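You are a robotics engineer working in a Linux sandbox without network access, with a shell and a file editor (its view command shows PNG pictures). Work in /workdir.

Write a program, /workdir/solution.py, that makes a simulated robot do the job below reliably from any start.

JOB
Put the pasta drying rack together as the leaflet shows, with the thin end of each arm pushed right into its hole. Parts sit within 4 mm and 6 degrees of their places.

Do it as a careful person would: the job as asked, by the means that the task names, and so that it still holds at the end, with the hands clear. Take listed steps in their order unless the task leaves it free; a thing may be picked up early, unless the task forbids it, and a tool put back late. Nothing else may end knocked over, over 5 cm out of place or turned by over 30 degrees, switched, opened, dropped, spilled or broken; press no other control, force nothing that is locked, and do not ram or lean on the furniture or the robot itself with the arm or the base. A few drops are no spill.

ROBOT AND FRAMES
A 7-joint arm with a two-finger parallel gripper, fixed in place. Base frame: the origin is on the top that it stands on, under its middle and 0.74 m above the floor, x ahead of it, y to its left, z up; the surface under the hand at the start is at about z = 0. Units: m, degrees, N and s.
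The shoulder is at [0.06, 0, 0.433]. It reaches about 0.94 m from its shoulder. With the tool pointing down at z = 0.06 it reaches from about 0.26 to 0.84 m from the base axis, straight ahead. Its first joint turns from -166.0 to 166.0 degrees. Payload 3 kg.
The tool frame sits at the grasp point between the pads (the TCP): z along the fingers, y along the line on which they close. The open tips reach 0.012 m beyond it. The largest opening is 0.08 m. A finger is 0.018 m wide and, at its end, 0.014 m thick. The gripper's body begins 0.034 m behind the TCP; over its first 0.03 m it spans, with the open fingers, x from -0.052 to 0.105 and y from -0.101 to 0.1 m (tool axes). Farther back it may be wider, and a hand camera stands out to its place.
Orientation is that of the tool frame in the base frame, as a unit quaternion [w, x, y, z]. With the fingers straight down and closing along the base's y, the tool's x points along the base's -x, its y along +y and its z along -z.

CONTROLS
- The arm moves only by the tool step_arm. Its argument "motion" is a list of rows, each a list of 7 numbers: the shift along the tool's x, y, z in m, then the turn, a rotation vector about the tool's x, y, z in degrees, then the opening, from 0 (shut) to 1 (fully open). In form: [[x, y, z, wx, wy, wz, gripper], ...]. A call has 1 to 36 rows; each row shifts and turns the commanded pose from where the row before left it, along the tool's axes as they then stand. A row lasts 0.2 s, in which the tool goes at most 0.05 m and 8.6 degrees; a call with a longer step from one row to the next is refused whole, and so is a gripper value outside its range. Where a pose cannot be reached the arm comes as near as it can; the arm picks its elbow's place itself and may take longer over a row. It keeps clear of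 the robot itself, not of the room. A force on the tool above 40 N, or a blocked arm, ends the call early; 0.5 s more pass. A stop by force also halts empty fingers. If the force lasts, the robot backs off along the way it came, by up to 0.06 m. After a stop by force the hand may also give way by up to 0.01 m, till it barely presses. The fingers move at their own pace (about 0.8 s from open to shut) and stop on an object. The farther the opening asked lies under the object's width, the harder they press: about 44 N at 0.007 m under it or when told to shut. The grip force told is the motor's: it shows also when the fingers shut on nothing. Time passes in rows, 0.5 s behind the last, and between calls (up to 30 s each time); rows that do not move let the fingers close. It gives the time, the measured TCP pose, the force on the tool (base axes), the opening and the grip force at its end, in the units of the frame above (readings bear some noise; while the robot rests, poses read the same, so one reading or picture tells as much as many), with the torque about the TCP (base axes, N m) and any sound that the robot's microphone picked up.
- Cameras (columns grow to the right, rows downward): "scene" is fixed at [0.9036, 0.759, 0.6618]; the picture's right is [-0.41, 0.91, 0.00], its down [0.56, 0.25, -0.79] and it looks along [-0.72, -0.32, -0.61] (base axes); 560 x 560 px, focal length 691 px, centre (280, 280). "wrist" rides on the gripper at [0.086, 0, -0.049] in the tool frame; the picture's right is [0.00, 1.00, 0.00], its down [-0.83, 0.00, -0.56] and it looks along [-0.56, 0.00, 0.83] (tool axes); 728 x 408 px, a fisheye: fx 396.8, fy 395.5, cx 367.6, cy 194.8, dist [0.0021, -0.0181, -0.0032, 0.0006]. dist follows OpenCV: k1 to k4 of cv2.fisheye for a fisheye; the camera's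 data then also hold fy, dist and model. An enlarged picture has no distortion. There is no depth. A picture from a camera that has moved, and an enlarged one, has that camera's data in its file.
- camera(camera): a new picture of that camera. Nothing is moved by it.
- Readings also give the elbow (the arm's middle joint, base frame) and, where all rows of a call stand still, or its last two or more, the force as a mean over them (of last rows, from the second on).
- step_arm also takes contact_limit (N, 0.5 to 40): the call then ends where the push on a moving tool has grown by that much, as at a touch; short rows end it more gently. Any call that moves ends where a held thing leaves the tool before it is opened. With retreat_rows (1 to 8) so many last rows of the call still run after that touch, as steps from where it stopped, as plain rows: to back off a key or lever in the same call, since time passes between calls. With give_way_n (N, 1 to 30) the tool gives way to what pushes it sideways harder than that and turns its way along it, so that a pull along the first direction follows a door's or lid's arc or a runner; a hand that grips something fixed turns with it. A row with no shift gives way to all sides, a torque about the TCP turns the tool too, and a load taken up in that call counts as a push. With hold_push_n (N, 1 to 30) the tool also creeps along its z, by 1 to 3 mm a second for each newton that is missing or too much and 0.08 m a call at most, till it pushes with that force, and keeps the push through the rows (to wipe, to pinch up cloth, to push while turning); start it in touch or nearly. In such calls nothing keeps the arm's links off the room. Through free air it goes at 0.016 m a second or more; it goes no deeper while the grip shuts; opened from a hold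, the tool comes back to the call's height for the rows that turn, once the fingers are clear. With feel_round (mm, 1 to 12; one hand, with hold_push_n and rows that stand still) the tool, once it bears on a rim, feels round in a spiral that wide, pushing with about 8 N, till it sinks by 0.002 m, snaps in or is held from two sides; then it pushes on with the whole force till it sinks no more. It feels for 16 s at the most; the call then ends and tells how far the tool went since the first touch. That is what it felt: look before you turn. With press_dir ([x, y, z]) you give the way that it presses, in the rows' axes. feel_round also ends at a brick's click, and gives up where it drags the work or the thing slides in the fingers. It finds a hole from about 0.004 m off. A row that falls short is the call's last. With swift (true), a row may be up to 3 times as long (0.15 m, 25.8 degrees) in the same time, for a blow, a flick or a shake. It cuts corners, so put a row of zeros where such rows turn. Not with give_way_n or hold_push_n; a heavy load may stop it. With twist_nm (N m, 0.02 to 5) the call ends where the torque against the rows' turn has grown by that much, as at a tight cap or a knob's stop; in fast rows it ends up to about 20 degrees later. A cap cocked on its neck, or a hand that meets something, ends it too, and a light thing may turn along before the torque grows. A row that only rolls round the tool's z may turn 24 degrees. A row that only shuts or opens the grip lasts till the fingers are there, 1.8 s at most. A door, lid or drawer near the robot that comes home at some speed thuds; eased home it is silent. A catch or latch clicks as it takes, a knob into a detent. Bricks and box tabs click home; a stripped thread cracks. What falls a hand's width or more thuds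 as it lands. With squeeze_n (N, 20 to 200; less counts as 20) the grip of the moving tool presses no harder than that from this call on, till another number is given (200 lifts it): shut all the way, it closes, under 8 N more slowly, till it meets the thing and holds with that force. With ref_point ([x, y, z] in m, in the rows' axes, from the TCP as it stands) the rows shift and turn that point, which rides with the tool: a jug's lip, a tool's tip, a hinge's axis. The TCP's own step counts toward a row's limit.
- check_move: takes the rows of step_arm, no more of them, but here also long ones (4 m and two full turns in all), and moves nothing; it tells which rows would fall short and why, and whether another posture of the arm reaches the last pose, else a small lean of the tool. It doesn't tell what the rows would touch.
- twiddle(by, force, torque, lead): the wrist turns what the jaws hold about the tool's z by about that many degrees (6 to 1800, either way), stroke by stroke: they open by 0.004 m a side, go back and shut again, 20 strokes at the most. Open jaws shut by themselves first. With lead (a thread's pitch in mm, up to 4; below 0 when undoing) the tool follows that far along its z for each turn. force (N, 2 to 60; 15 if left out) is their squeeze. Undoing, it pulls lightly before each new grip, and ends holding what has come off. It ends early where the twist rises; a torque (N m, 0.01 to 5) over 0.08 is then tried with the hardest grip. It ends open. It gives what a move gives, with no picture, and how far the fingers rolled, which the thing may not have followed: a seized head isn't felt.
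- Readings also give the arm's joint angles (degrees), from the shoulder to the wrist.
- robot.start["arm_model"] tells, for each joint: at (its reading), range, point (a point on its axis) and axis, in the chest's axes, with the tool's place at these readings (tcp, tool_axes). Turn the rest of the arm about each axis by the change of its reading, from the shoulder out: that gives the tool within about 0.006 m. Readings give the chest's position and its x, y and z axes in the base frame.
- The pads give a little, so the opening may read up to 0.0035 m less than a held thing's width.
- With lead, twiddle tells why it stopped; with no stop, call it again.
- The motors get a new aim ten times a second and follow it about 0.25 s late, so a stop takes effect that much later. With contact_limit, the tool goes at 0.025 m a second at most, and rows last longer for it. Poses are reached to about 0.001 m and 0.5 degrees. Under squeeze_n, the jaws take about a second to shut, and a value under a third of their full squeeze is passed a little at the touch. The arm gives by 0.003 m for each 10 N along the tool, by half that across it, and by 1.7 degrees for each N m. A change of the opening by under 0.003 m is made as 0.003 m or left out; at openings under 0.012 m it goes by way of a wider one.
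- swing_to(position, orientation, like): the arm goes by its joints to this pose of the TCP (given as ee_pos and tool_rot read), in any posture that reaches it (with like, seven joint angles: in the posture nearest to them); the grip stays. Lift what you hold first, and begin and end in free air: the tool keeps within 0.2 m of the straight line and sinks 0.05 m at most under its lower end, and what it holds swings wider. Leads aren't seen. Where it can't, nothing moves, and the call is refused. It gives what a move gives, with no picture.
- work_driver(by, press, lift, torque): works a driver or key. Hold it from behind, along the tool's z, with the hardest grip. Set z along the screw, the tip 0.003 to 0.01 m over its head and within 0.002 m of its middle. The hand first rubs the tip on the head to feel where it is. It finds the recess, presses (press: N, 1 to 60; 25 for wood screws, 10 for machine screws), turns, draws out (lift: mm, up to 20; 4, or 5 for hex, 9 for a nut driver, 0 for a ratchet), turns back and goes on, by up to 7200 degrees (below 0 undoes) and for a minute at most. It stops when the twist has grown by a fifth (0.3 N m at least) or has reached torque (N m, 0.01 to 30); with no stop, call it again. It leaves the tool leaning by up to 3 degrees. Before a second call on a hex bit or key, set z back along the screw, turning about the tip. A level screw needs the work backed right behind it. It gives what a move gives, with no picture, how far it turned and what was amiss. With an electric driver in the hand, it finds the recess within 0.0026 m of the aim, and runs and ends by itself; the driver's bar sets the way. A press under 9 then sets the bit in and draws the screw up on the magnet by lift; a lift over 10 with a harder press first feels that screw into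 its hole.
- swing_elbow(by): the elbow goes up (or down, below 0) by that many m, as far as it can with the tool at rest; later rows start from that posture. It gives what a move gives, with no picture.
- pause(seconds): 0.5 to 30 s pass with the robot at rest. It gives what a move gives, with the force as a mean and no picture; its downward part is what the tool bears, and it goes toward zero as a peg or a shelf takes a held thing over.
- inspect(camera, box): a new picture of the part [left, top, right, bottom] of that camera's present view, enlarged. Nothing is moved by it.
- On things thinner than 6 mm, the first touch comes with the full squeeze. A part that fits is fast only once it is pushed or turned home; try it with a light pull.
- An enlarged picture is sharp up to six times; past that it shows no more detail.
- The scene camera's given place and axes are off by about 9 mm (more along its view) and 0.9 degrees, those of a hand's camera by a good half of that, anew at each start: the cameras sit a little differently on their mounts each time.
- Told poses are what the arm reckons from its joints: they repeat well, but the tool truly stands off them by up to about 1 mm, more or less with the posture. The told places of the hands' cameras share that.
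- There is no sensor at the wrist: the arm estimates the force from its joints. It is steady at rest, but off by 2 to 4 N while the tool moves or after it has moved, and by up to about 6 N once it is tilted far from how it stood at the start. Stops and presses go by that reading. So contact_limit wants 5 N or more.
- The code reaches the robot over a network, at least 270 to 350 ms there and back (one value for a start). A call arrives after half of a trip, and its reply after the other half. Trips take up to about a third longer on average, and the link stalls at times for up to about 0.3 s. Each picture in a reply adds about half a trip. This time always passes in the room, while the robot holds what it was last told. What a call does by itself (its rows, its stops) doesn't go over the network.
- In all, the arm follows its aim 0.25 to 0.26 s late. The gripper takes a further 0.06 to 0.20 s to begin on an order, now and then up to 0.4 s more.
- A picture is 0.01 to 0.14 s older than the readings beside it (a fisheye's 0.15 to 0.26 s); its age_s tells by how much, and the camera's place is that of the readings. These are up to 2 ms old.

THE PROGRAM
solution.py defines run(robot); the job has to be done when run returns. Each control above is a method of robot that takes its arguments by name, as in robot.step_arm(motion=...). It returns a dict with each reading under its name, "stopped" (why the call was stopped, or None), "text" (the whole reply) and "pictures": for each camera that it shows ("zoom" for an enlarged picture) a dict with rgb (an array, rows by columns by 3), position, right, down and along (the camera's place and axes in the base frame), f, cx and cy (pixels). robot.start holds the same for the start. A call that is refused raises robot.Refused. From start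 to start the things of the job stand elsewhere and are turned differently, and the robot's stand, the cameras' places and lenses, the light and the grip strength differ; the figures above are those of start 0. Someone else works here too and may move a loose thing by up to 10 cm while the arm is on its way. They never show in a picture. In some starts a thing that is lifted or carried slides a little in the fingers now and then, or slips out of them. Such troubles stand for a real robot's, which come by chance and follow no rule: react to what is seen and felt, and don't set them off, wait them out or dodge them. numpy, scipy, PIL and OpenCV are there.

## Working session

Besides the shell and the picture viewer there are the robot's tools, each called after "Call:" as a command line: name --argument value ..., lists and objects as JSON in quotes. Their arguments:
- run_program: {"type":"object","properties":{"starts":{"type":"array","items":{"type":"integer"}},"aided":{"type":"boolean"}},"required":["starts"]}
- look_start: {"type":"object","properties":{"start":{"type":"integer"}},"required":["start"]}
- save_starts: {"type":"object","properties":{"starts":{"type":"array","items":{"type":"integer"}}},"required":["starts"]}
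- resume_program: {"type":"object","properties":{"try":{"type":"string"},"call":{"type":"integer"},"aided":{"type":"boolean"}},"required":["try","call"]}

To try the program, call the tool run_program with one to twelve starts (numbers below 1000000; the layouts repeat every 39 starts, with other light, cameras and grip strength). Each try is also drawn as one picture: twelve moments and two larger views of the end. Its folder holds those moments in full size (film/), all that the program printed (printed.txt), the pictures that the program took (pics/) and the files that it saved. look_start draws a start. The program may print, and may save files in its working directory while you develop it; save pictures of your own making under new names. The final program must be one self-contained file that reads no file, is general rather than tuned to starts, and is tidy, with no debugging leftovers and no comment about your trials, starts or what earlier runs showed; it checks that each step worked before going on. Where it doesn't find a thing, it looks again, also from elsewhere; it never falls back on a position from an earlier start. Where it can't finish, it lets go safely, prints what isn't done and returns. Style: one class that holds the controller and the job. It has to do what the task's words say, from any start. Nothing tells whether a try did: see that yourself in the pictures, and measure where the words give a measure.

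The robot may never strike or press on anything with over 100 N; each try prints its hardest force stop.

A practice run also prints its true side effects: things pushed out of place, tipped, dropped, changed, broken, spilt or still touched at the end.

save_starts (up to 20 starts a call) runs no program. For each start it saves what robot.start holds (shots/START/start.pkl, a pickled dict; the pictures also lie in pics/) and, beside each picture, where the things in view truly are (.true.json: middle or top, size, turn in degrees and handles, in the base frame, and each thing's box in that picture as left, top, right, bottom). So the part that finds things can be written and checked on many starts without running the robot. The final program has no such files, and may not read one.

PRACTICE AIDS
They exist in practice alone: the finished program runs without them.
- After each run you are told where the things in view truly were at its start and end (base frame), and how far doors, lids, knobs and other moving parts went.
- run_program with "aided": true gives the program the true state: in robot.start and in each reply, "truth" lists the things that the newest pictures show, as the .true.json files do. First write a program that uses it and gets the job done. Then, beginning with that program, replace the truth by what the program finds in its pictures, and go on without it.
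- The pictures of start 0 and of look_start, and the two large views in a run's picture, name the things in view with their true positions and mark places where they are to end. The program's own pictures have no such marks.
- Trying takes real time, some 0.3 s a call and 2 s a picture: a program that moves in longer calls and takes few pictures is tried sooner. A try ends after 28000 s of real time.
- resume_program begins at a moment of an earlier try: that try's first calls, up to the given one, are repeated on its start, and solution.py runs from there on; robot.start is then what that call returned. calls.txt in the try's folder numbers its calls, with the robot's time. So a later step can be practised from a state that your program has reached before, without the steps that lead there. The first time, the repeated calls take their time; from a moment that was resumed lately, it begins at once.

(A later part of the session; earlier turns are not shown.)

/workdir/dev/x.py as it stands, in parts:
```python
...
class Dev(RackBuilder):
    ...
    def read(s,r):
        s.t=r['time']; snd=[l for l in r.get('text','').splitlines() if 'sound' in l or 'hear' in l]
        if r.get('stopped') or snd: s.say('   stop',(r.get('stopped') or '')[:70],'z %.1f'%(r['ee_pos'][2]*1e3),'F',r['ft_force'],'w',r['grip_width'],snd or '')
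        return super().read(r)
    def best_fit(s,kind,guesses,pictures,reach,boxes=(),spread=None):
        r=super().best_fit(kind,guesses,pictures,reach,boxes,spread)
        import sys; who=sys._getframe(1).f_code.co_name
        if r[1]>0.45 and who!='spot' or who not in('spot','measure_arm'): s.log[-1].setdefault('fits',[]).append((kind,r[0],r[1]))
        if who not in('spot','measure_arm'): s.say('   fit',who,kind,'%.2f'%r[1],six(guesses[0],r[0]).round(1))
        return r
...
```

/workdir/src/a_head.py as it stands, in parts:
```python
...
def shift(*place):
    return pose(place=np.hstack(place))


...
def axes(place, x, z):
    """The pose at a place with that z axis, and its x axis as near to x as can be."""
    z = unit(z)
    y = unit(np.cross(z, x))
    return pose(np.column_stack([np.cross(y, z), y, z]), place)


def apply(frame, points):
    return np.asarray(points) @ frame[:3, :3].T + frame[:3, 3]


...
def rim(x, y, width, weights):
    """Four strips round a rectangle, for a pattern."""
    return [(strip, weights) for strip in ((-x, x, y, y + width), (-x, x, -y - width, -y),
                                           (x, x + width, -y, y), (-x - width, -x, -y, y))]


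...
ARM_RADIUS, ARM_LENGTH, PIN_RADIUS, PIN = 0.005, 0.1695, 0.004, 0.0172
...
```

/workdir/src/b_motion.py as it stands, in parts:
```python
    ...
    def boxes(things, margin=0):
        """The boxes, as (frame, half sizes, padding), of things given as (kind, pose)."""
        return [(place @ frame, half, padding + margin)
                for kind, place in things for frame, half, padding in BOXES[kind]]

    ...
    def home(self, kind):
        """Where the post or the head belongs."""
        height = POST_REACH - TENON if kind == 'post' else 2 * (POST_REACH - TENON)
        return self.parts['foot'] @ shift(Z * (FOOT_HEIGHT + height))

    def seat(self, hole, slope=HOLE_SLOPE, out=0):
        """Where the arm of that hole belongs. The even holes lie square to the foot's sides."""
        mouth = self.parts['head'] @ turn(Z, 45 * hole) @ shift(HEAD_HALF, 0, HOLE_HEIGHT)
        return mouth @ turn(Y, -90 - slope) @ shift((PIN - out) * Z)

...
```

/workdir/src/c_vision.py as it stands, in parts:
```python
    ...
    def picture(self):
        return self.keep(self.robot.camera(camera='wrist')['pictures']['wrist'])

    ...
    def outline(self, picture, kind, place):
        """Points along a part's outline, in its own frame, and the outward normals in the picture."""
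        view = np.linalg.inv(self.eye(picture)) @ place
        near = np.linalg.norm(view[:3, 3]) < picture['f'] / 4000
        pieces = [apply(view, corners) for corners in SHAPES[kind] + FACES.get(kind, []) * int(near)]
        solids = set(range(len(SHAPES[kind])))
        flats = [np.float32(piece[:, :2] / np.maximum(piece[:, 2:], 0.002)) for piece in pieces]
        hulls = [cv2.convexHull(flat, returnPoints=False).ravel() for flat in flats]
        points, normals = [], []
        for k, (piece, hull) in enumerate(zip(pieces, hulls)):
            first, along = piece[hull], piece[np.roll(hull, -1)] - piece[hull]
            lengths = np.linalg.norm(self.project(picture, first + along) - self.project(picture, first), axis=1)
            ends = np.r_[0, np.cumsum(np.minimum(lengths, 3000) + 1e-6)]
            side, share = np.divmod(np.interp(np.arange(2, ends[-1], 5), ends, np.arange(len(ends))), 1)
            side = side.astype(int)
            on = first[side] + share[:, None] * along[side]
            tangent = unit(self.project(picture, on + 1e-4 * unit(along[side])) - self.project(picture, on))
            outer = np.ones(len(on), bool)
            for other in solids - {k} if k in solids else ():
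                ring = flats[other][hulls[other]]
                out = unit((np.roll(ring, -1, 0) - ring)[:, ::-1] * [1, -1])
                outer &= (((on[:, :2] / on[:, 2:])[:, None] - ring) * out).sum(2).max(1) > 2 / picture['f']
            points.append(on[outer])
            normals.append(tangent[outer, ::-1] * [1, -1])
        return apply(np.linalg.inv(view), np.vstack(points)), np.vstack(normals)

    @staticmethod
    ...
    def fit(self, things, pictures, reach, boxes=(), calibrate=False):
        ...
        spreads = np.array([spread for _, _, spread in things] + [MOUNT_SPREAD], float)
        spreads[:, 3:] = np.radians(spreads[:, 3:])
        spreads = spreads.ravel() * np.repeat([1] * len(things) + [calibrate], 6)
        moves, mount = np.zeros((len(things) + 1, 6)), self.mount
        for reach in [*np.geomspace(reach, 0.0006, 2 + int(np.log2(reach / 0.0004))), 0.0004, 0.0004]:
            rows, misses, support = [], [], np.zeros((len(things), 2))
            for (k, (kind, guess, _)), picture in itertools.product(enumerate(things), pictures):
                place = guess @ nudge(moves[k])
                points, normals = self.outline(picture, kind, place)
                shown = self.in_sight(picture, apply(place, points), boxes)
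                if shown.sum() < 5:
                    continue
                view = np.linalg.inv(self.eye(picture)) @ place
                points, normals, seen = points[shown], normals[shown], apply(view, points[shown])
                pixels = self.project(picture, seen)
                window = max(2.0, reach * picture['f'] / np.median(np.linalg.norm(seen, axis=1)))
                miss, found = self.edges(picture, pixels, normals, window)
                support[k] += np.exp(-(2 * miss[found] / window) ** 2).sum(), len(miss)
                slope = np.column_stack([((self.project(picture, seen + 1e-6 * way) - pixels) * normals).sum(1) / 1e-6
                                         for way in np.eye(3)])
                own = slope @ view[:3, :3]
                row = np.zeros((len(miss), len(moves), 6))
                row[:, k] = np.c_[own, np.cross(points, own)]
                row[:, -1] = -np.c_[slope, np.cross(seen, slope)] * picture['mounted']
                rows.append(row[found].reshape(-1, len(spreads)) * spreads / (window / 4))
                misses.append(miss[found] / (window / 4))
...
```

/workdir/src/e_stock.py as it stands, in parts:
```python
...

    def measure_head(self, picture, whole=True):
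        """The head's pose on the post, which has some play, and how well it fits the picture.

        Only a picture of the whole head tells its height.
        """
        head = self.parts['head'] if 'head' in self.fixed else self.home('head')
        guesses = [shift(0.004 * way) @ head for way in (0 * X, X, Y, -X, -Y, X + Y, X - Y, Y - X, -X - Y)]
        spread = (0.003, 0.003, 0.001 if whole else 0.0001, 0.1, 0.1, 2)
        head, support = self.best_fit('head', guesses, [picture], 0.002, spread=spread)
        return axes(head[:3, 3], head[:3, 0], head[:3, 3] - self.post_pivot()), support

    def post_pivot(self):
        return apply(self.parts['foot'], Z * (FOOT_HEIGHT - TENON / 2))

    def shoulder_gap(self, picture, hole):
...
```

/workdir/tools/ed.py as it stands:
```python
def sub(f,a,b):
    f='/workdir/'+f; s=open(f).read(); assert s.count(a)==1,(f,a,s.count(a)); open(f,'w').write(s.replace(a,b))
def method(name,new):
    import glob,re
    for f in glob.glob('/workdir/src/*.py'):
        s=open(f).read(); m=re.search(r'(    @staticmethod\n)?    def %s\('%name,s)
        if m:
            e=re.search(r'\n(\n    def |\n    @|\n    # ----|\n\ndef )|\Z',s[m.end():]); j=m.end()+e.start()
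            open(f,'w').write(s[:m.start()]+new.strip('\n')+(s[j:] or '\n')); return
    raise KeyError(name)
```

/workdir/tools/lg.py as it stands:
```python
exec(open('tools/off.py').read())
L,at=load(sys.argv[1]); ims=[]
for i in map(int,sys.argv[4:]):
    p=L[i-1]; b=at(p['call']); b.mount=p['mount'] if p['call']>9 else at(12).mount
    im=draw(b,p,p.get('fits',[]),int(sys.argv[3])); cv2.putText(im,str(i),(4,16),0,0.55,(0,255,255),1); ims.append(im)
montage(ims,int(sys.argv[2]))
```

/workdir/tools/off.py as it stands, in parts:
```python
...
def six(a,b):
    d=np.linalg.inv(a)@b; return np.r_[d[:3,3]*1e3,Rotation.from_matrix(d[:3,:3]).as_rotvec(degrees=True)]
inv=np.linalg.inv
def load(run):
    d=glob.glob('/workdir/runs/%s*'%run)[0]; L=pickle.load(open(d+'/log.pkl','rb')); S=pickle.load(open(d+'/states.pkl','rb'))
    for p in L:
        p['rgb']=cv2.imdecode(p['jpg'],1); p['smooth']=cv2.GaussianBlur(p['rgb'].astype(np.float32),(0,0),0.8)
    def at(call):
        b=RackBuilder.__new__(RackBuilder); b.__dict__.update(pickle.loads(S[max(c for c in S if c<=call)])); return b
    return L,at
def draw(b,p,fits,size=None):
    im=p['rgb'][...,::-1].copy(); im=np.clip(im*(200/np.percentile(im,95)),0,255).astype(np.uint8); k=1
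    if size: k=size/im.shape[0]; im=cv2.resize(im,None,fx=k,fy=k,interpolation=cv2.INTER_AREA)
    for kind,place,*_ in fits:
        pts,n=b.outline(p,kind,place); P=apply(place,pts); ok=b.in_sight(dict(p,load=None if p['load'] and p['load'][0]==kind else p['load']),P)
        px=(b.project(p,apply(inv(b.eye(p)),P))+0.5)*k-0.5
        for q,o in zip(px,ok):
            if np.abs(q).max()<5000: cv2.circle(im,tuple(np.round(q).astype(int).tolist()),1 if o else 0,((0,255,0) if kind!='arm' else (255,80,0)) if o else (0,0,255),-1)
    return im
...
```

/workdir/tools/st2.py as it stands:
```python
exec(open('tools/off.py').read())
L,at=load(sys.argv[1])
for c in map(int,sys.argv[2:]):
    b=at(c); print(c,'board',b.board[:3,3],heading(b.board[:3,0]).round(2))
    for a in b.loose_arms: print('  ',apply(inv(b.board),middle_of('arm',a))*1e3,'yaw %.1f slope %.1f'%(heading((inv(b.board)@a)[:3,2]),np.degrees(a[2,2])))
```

View /workdir/out/b.png

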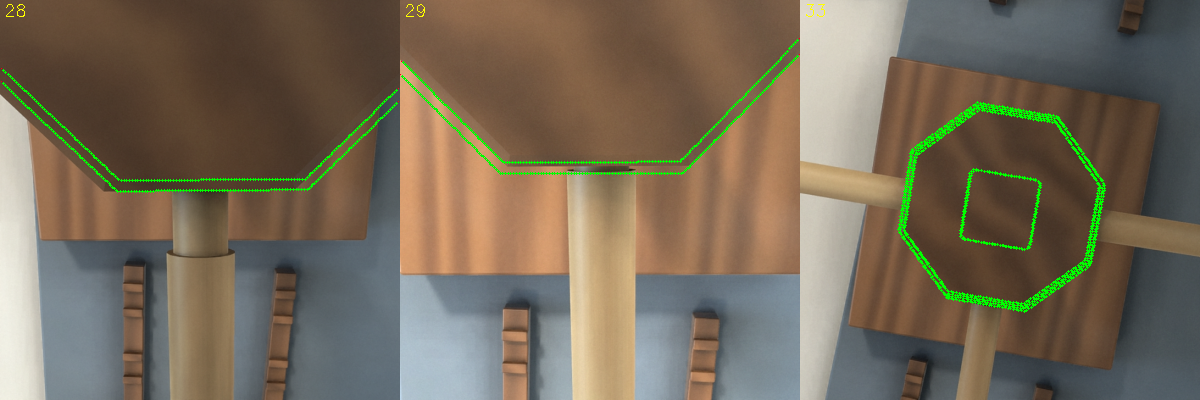

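View /workdir/out/a.png

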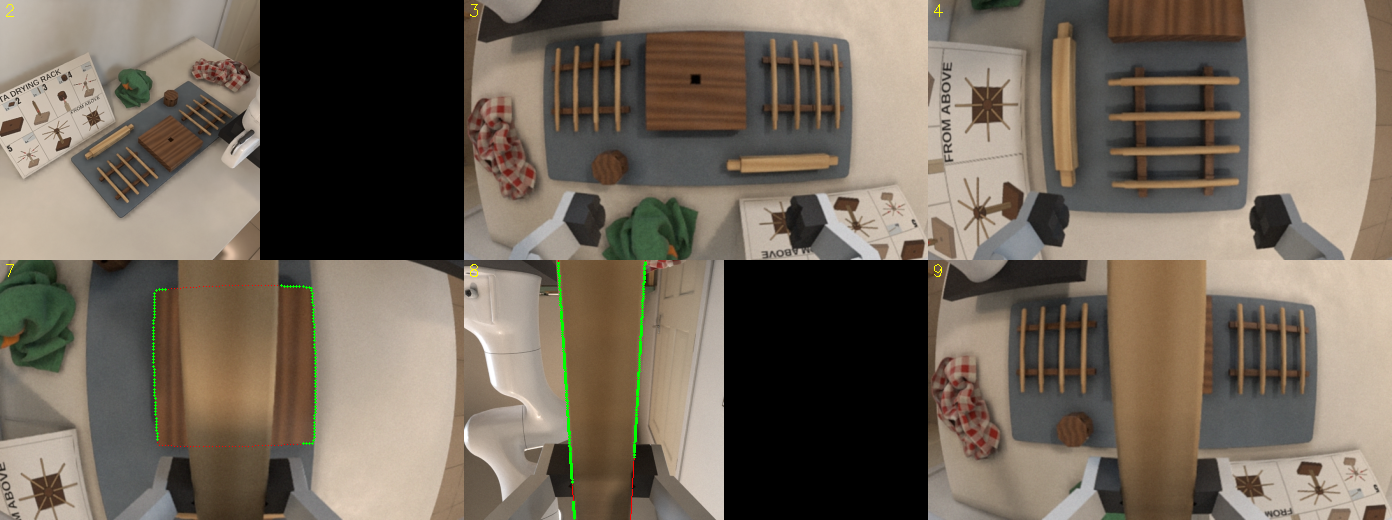

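```bash
cd /workdir; awk -F'[][ ]' '$2>=198 && $2<=246' runs/021_start4/trace.txt | grep -v "  arm " | cut -c1-170 | sed 's/   */ /g'; grep "plan" runs/021_start4/trace.txt | head -4| cut -c1-200; python tools/st2.py 021_start4 198 216 246; python tools/lg.py 021_start4 2 300 44 46
```

```text
[198 433s p43] fit measure_head head 0.98 [-0.6 -0.2 0. -0. -0. 0. ]
[198 433s p43] plan [-0.18 -0.26]>1 [-0. -0.32]>5
[198 433s p43] take_hold arm
[202 444s p44] fit look_closely arm 0.42 [ 0.2 -1. -170. 179.9 0. -0.1]
[202 444s p44] SETBACK The arm isn't where it was.
[202 444s p44] take_stock
[213 464s p47] check_rack
[216 468s p48] fit measure_head head 0.68 [ 0.9 -0.4 0.7 0. 0. -0.1]
[216 468s p48] fit take_stock arm 0.48 [-0.4 1.1 1. 0.4 -0. 0. ]
[216 468s p48] fit take_stock arm 0.87 [-0.4 0.6 0.5 0.3 0.4 0. ]
[216 468s p48] stock ['foot', 'post', 'head'] 2 fixed {'post', 'head'} {0, 2, 3, 4, 6, 7} mount [ 4.3 4.4 0.9 0.9 -0.2 -0.1]
[216 468s p48] plan [ 0. -0.32]>5* [-0.18 -0.26]>1
[216 468s p48] take_hold arm
[216 468s p48] held False 0.0802 None [ 0. -0.32 0. ]
[216 468s p48] take_hold arm
[221 482s p49] fit look_closely arm 0.92 [-1. 0.3 -2. -0.1 0.2 -0. ]
[224 489s p49] held True 0.0087 [66. 0. 13. 0. 86. 0.] [-0.18 -0.26 0.01]
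[225 491s p49] mount_arm
[227 496s p49] enter 1 0
[228 496s p50] fit measure_load arm 0.95 [ 1.2 0.1 1.1 -0.1 0.2 -0. ]
[228 496s p50] fit measure_head head 0.89 [-0.5 1.4 -0. -0. -0. 0.2]
[231 504s p51] fit measure_head head 0.53 [ 0.7 1.3 -0. 0. 0. -0. ]
[231 504s p51] entered True
[231 504s p51] push_home 1
[235 512s p52] fit measure_head head 0.56 [ 0.6 0. 0. 0. -0. -0.2]
[235 512s p52] plan [ 0. -0.32]>5*
[235 512s p52] take_hold arm
[235 512s p52] held False 0.022 None [ 0. -0.32 0. ]
[235 512s p52] SETBACK No loose arm can be taken.
[235 512s p52] take_stock
[244 526s p55] check_rack
[246 530s p56] fit measure_head head 0.70 [ 1.5 0.8 0. -0. 0. -0.1]
[246 530s p56] fit take_stock arm 0.93 [-0.2 0.2 0. -0.1 -0.2 -0. ]
[246 530s p56] stock ['foot', 'post', 'head'] 1 fixed {'post', 'head'} {0, 1, 2, 3, 4, 6, 7} mount [ 4.3 4.4 0.9 0.9 -0.2 -0.1]
[246 530s p56] plan [ 0. -0.32]>5*
[246 530s p56] take_hold arm
[246 530s p56] held False 0.0802 None [ 0. -0.32 0. ]
[246 530s p56] SETBACK No loose arm can be taken.
[246 530s p56] take_stock
[54 115s p13]    plan [ 0.19 -0.05]>6 [-0.14 -0.04]>0 [-0.19 -0.04]>2 [-0.23 -0.04]>4 [ 0.24 -0.05]>3 [ 0.28 -0.05]>1 [-0.28 -0.04]>5* [ 0.15 -0.05]>7*
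[68 145s p15]    plan [ 0.15 -0.05]>0 [-0.19 -0.04]>6 [-0.14 -0.04]>2 [-0.23 -0.04]>4 [ 0.24 -0.05]>3 [ 0.19 -0.05]>5 [ 0.28 -0.05]>7 [-0.18 -0.26]>1
[93 202s p21]    plan [ 0.19 -0.05]>6 [-0.14 -0.04]>2 [-0.19 -0.04]>4 [ 0.24 -0.05]>1 [-0.23 -0.04]>5* [ 0.28 -0.05]>7 [-0.18 -0.26]>3
[107 234s p23]    plan [ 0.19 -0.05]>6 [-0.14 -0.04]>2 [-0.19 -0.04]>4 [ 0.24 -0.05]>1 [-0.18 -0.26]>5 [ 0.28 -0.05]>7 [-0.   -0.32]>3
198 board [0.31  0.495 0.   ] -90.77
   [-180. -260.    5.] yaw 90.0 slope -0.0
   [  -0. -320.    5.] yaw 0.0 slope -0.0
216 board [0.31  0.495 0.   ] -90.77
   [-180. -260.    5.] yaw 90.0 slope -0.0
   [  -0. -320.    5.] yaw 0.0 slope -0.0
246 board [0.31  0.495 0.   ] -90.77
   [   0.5   -321.113    4.021] yaw 0.2 slope 0.3
```

View /workdir/out/a.png

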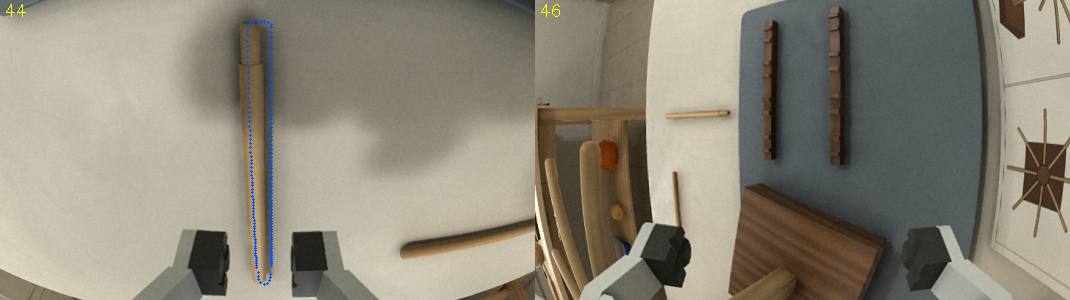

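```bash
cd /workdir; python - <<'E'
exec(open('tools/ed.py').read())
f='src/c_vision.py'
sub(f,'''        """Points along a part's outline, in its own frame, and the outward normals in the picture."""''',
'''        """Points along a part's outline in its own frame, their normals in the picture, and which are on its rim."""''')
sub(f,"points, normals = [], []","points, normals, rims = [], [], []")
sub(f,'''            normals.append(tangent[outer, ::-1] * [1, -1])
        return apply(np.linalg.inv(view), np.vstack(points)), np.vstack(normals)''','''            normals.append(tangent[outer, ::-1] * [1, -1])
            rims += [k in solids] * outer.sum()
        return apply(np.linalg.inv(view), np.vstack(points)), np.vstack(normals), np.array(rims, bool)''')
sub(f,"points, normals = self.outline(","points, normals, on_rim = self.outline(")
sub(f,".sum(), len(miss)",".sum(), on_rim[shown].sum()")
sub('tools/off.py',"pts,n=b.outline","pts,n,_=b.outline")
method('measure_head','''
    def measure_head(self, picture, whole=True):
        """The head's pose on the post, which has some play, and how well it fits the picture.

        Only a picture of the whole head tells its height.
        """
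        head = self.parts['head'] if 'head' in self.fixed else self.home('head')
        spread = (0.003, 0.003, 0.001 if whole else 0.0001, 0.1, 0.1, 2)
        masks = self.boxes([('arm', self.seat(hole) @ shift(-PIN * Z)) for hole in self.filled])
        for step, reach in ((0.004, 0.002), (0.0012, 0.0006)):
            guesses = [head @ shift(step * x, step * y, 0) for x, y in itertools.product((0, 1, -1), repeat=2)]
            head, support = self.best_fit('head', guesses, [picture], reach, masks, spread)
        return axes(head[:3, 3], head[:3, 0], head[:3, 3] - self.post_pivot()), support
''')
E
cat > tools/hd.py <<'E'
exec(open('tools/off.py').read())
for run in sys.argv[1:]:
    L,at=load(run); out=[]; t=time.time(); n=0
    for i,p in enumerate(L):
        F=[f for f in p.get('fits',[]) if f[0]=='head' and f[1][2,3]>0.2 and 'dist' not in p]
        if not F: continue
        try: b=at(p['call'])
        except ValueError: continue
        b.mount=p['mount']; b.fixed={'post','head'}; b.parts['head']=b.home('head')@shift(0,0,F[0][1][2,3]-b.home('head')[2,3])
        h,s=b.measure_head(p,False); n+=1
        b.parts['head']=b.parts['head']@shift(0.014,0.013,0); _,s2=b.measure_head(p,False)
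        out.append('%d:%.2f>%.2f(%.1f)/%.2f'%(i+1,F[0][2],s,np.linalg.norm(six(F[0][1],h)[:2]),s2))
        if n>=18: break
    print(run,*out,'%.2fs'%((time.time()-t)/n/2))
E
python tools/hd.py 021_start0 021_start4 017
```

```text
021_start0 9:0.04>0.10(5.6)/0.38 13:0.91>1.73(0.0)/0.25 19:0.74>1.46(0.1)/0.24 20:0.96>1.93(0.2)/0.70 21:0.93>1.87(0.2)/0.42 23:0.67>1.32(0.1)/0.27 24:0.49>1.36(1.9)/0.30 25:0.75>1.70(0.3)/0.36 27:0.84>1.65(0.2)/0.31 28:0.51>1.61(1.5)/0.76 29:0.38>1.40(1.3)/0.53 33:0.46>0.91(0.0)/0.25 46:0.04>0.18(144.3)/0.03 0.39s
021_start4 9:0.07>0.13(7.5)/0.25 13:0.89>1.67(0.0)/0.28 17:0.85>1.66(0.3)/0.41 18:0.52>1.81(2.4)/0.24 19:0.85>1.65(0.3)/0.35 20:0.79>1.92(0.5)/0.43 21:0.85>1.90(0.2)/0.45 25:0.75>1.54(0.3)/0.45 26:0.95>1.94(0.1)/0.04 27:0.94>1.79(0.1)/0.00 29:0.94>0.94(0.2)/0.17 30:0.79>1.63(0.1)/0.66 31:0.80>1.60(0.1)/0.44 33:0.87>1.71(0.2)/0.33 34:0.78>1.55(0.2)/0.27 35:0.85>1.70(0.2)/0.30 37:0.93>2.02(0.0)/0.21 38:0.99>2.00(0.0)/0.78 0.42sTraceback (most recent call last):
  File "/workdir/tools/hd.py", line 14, in <module>
    print(run,*out,'%.2fs'%((time.time()-t)/n/2))
                            ~~~~~~~~~~~~~~~^~
ZeroDivisionError: float division by zero
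```

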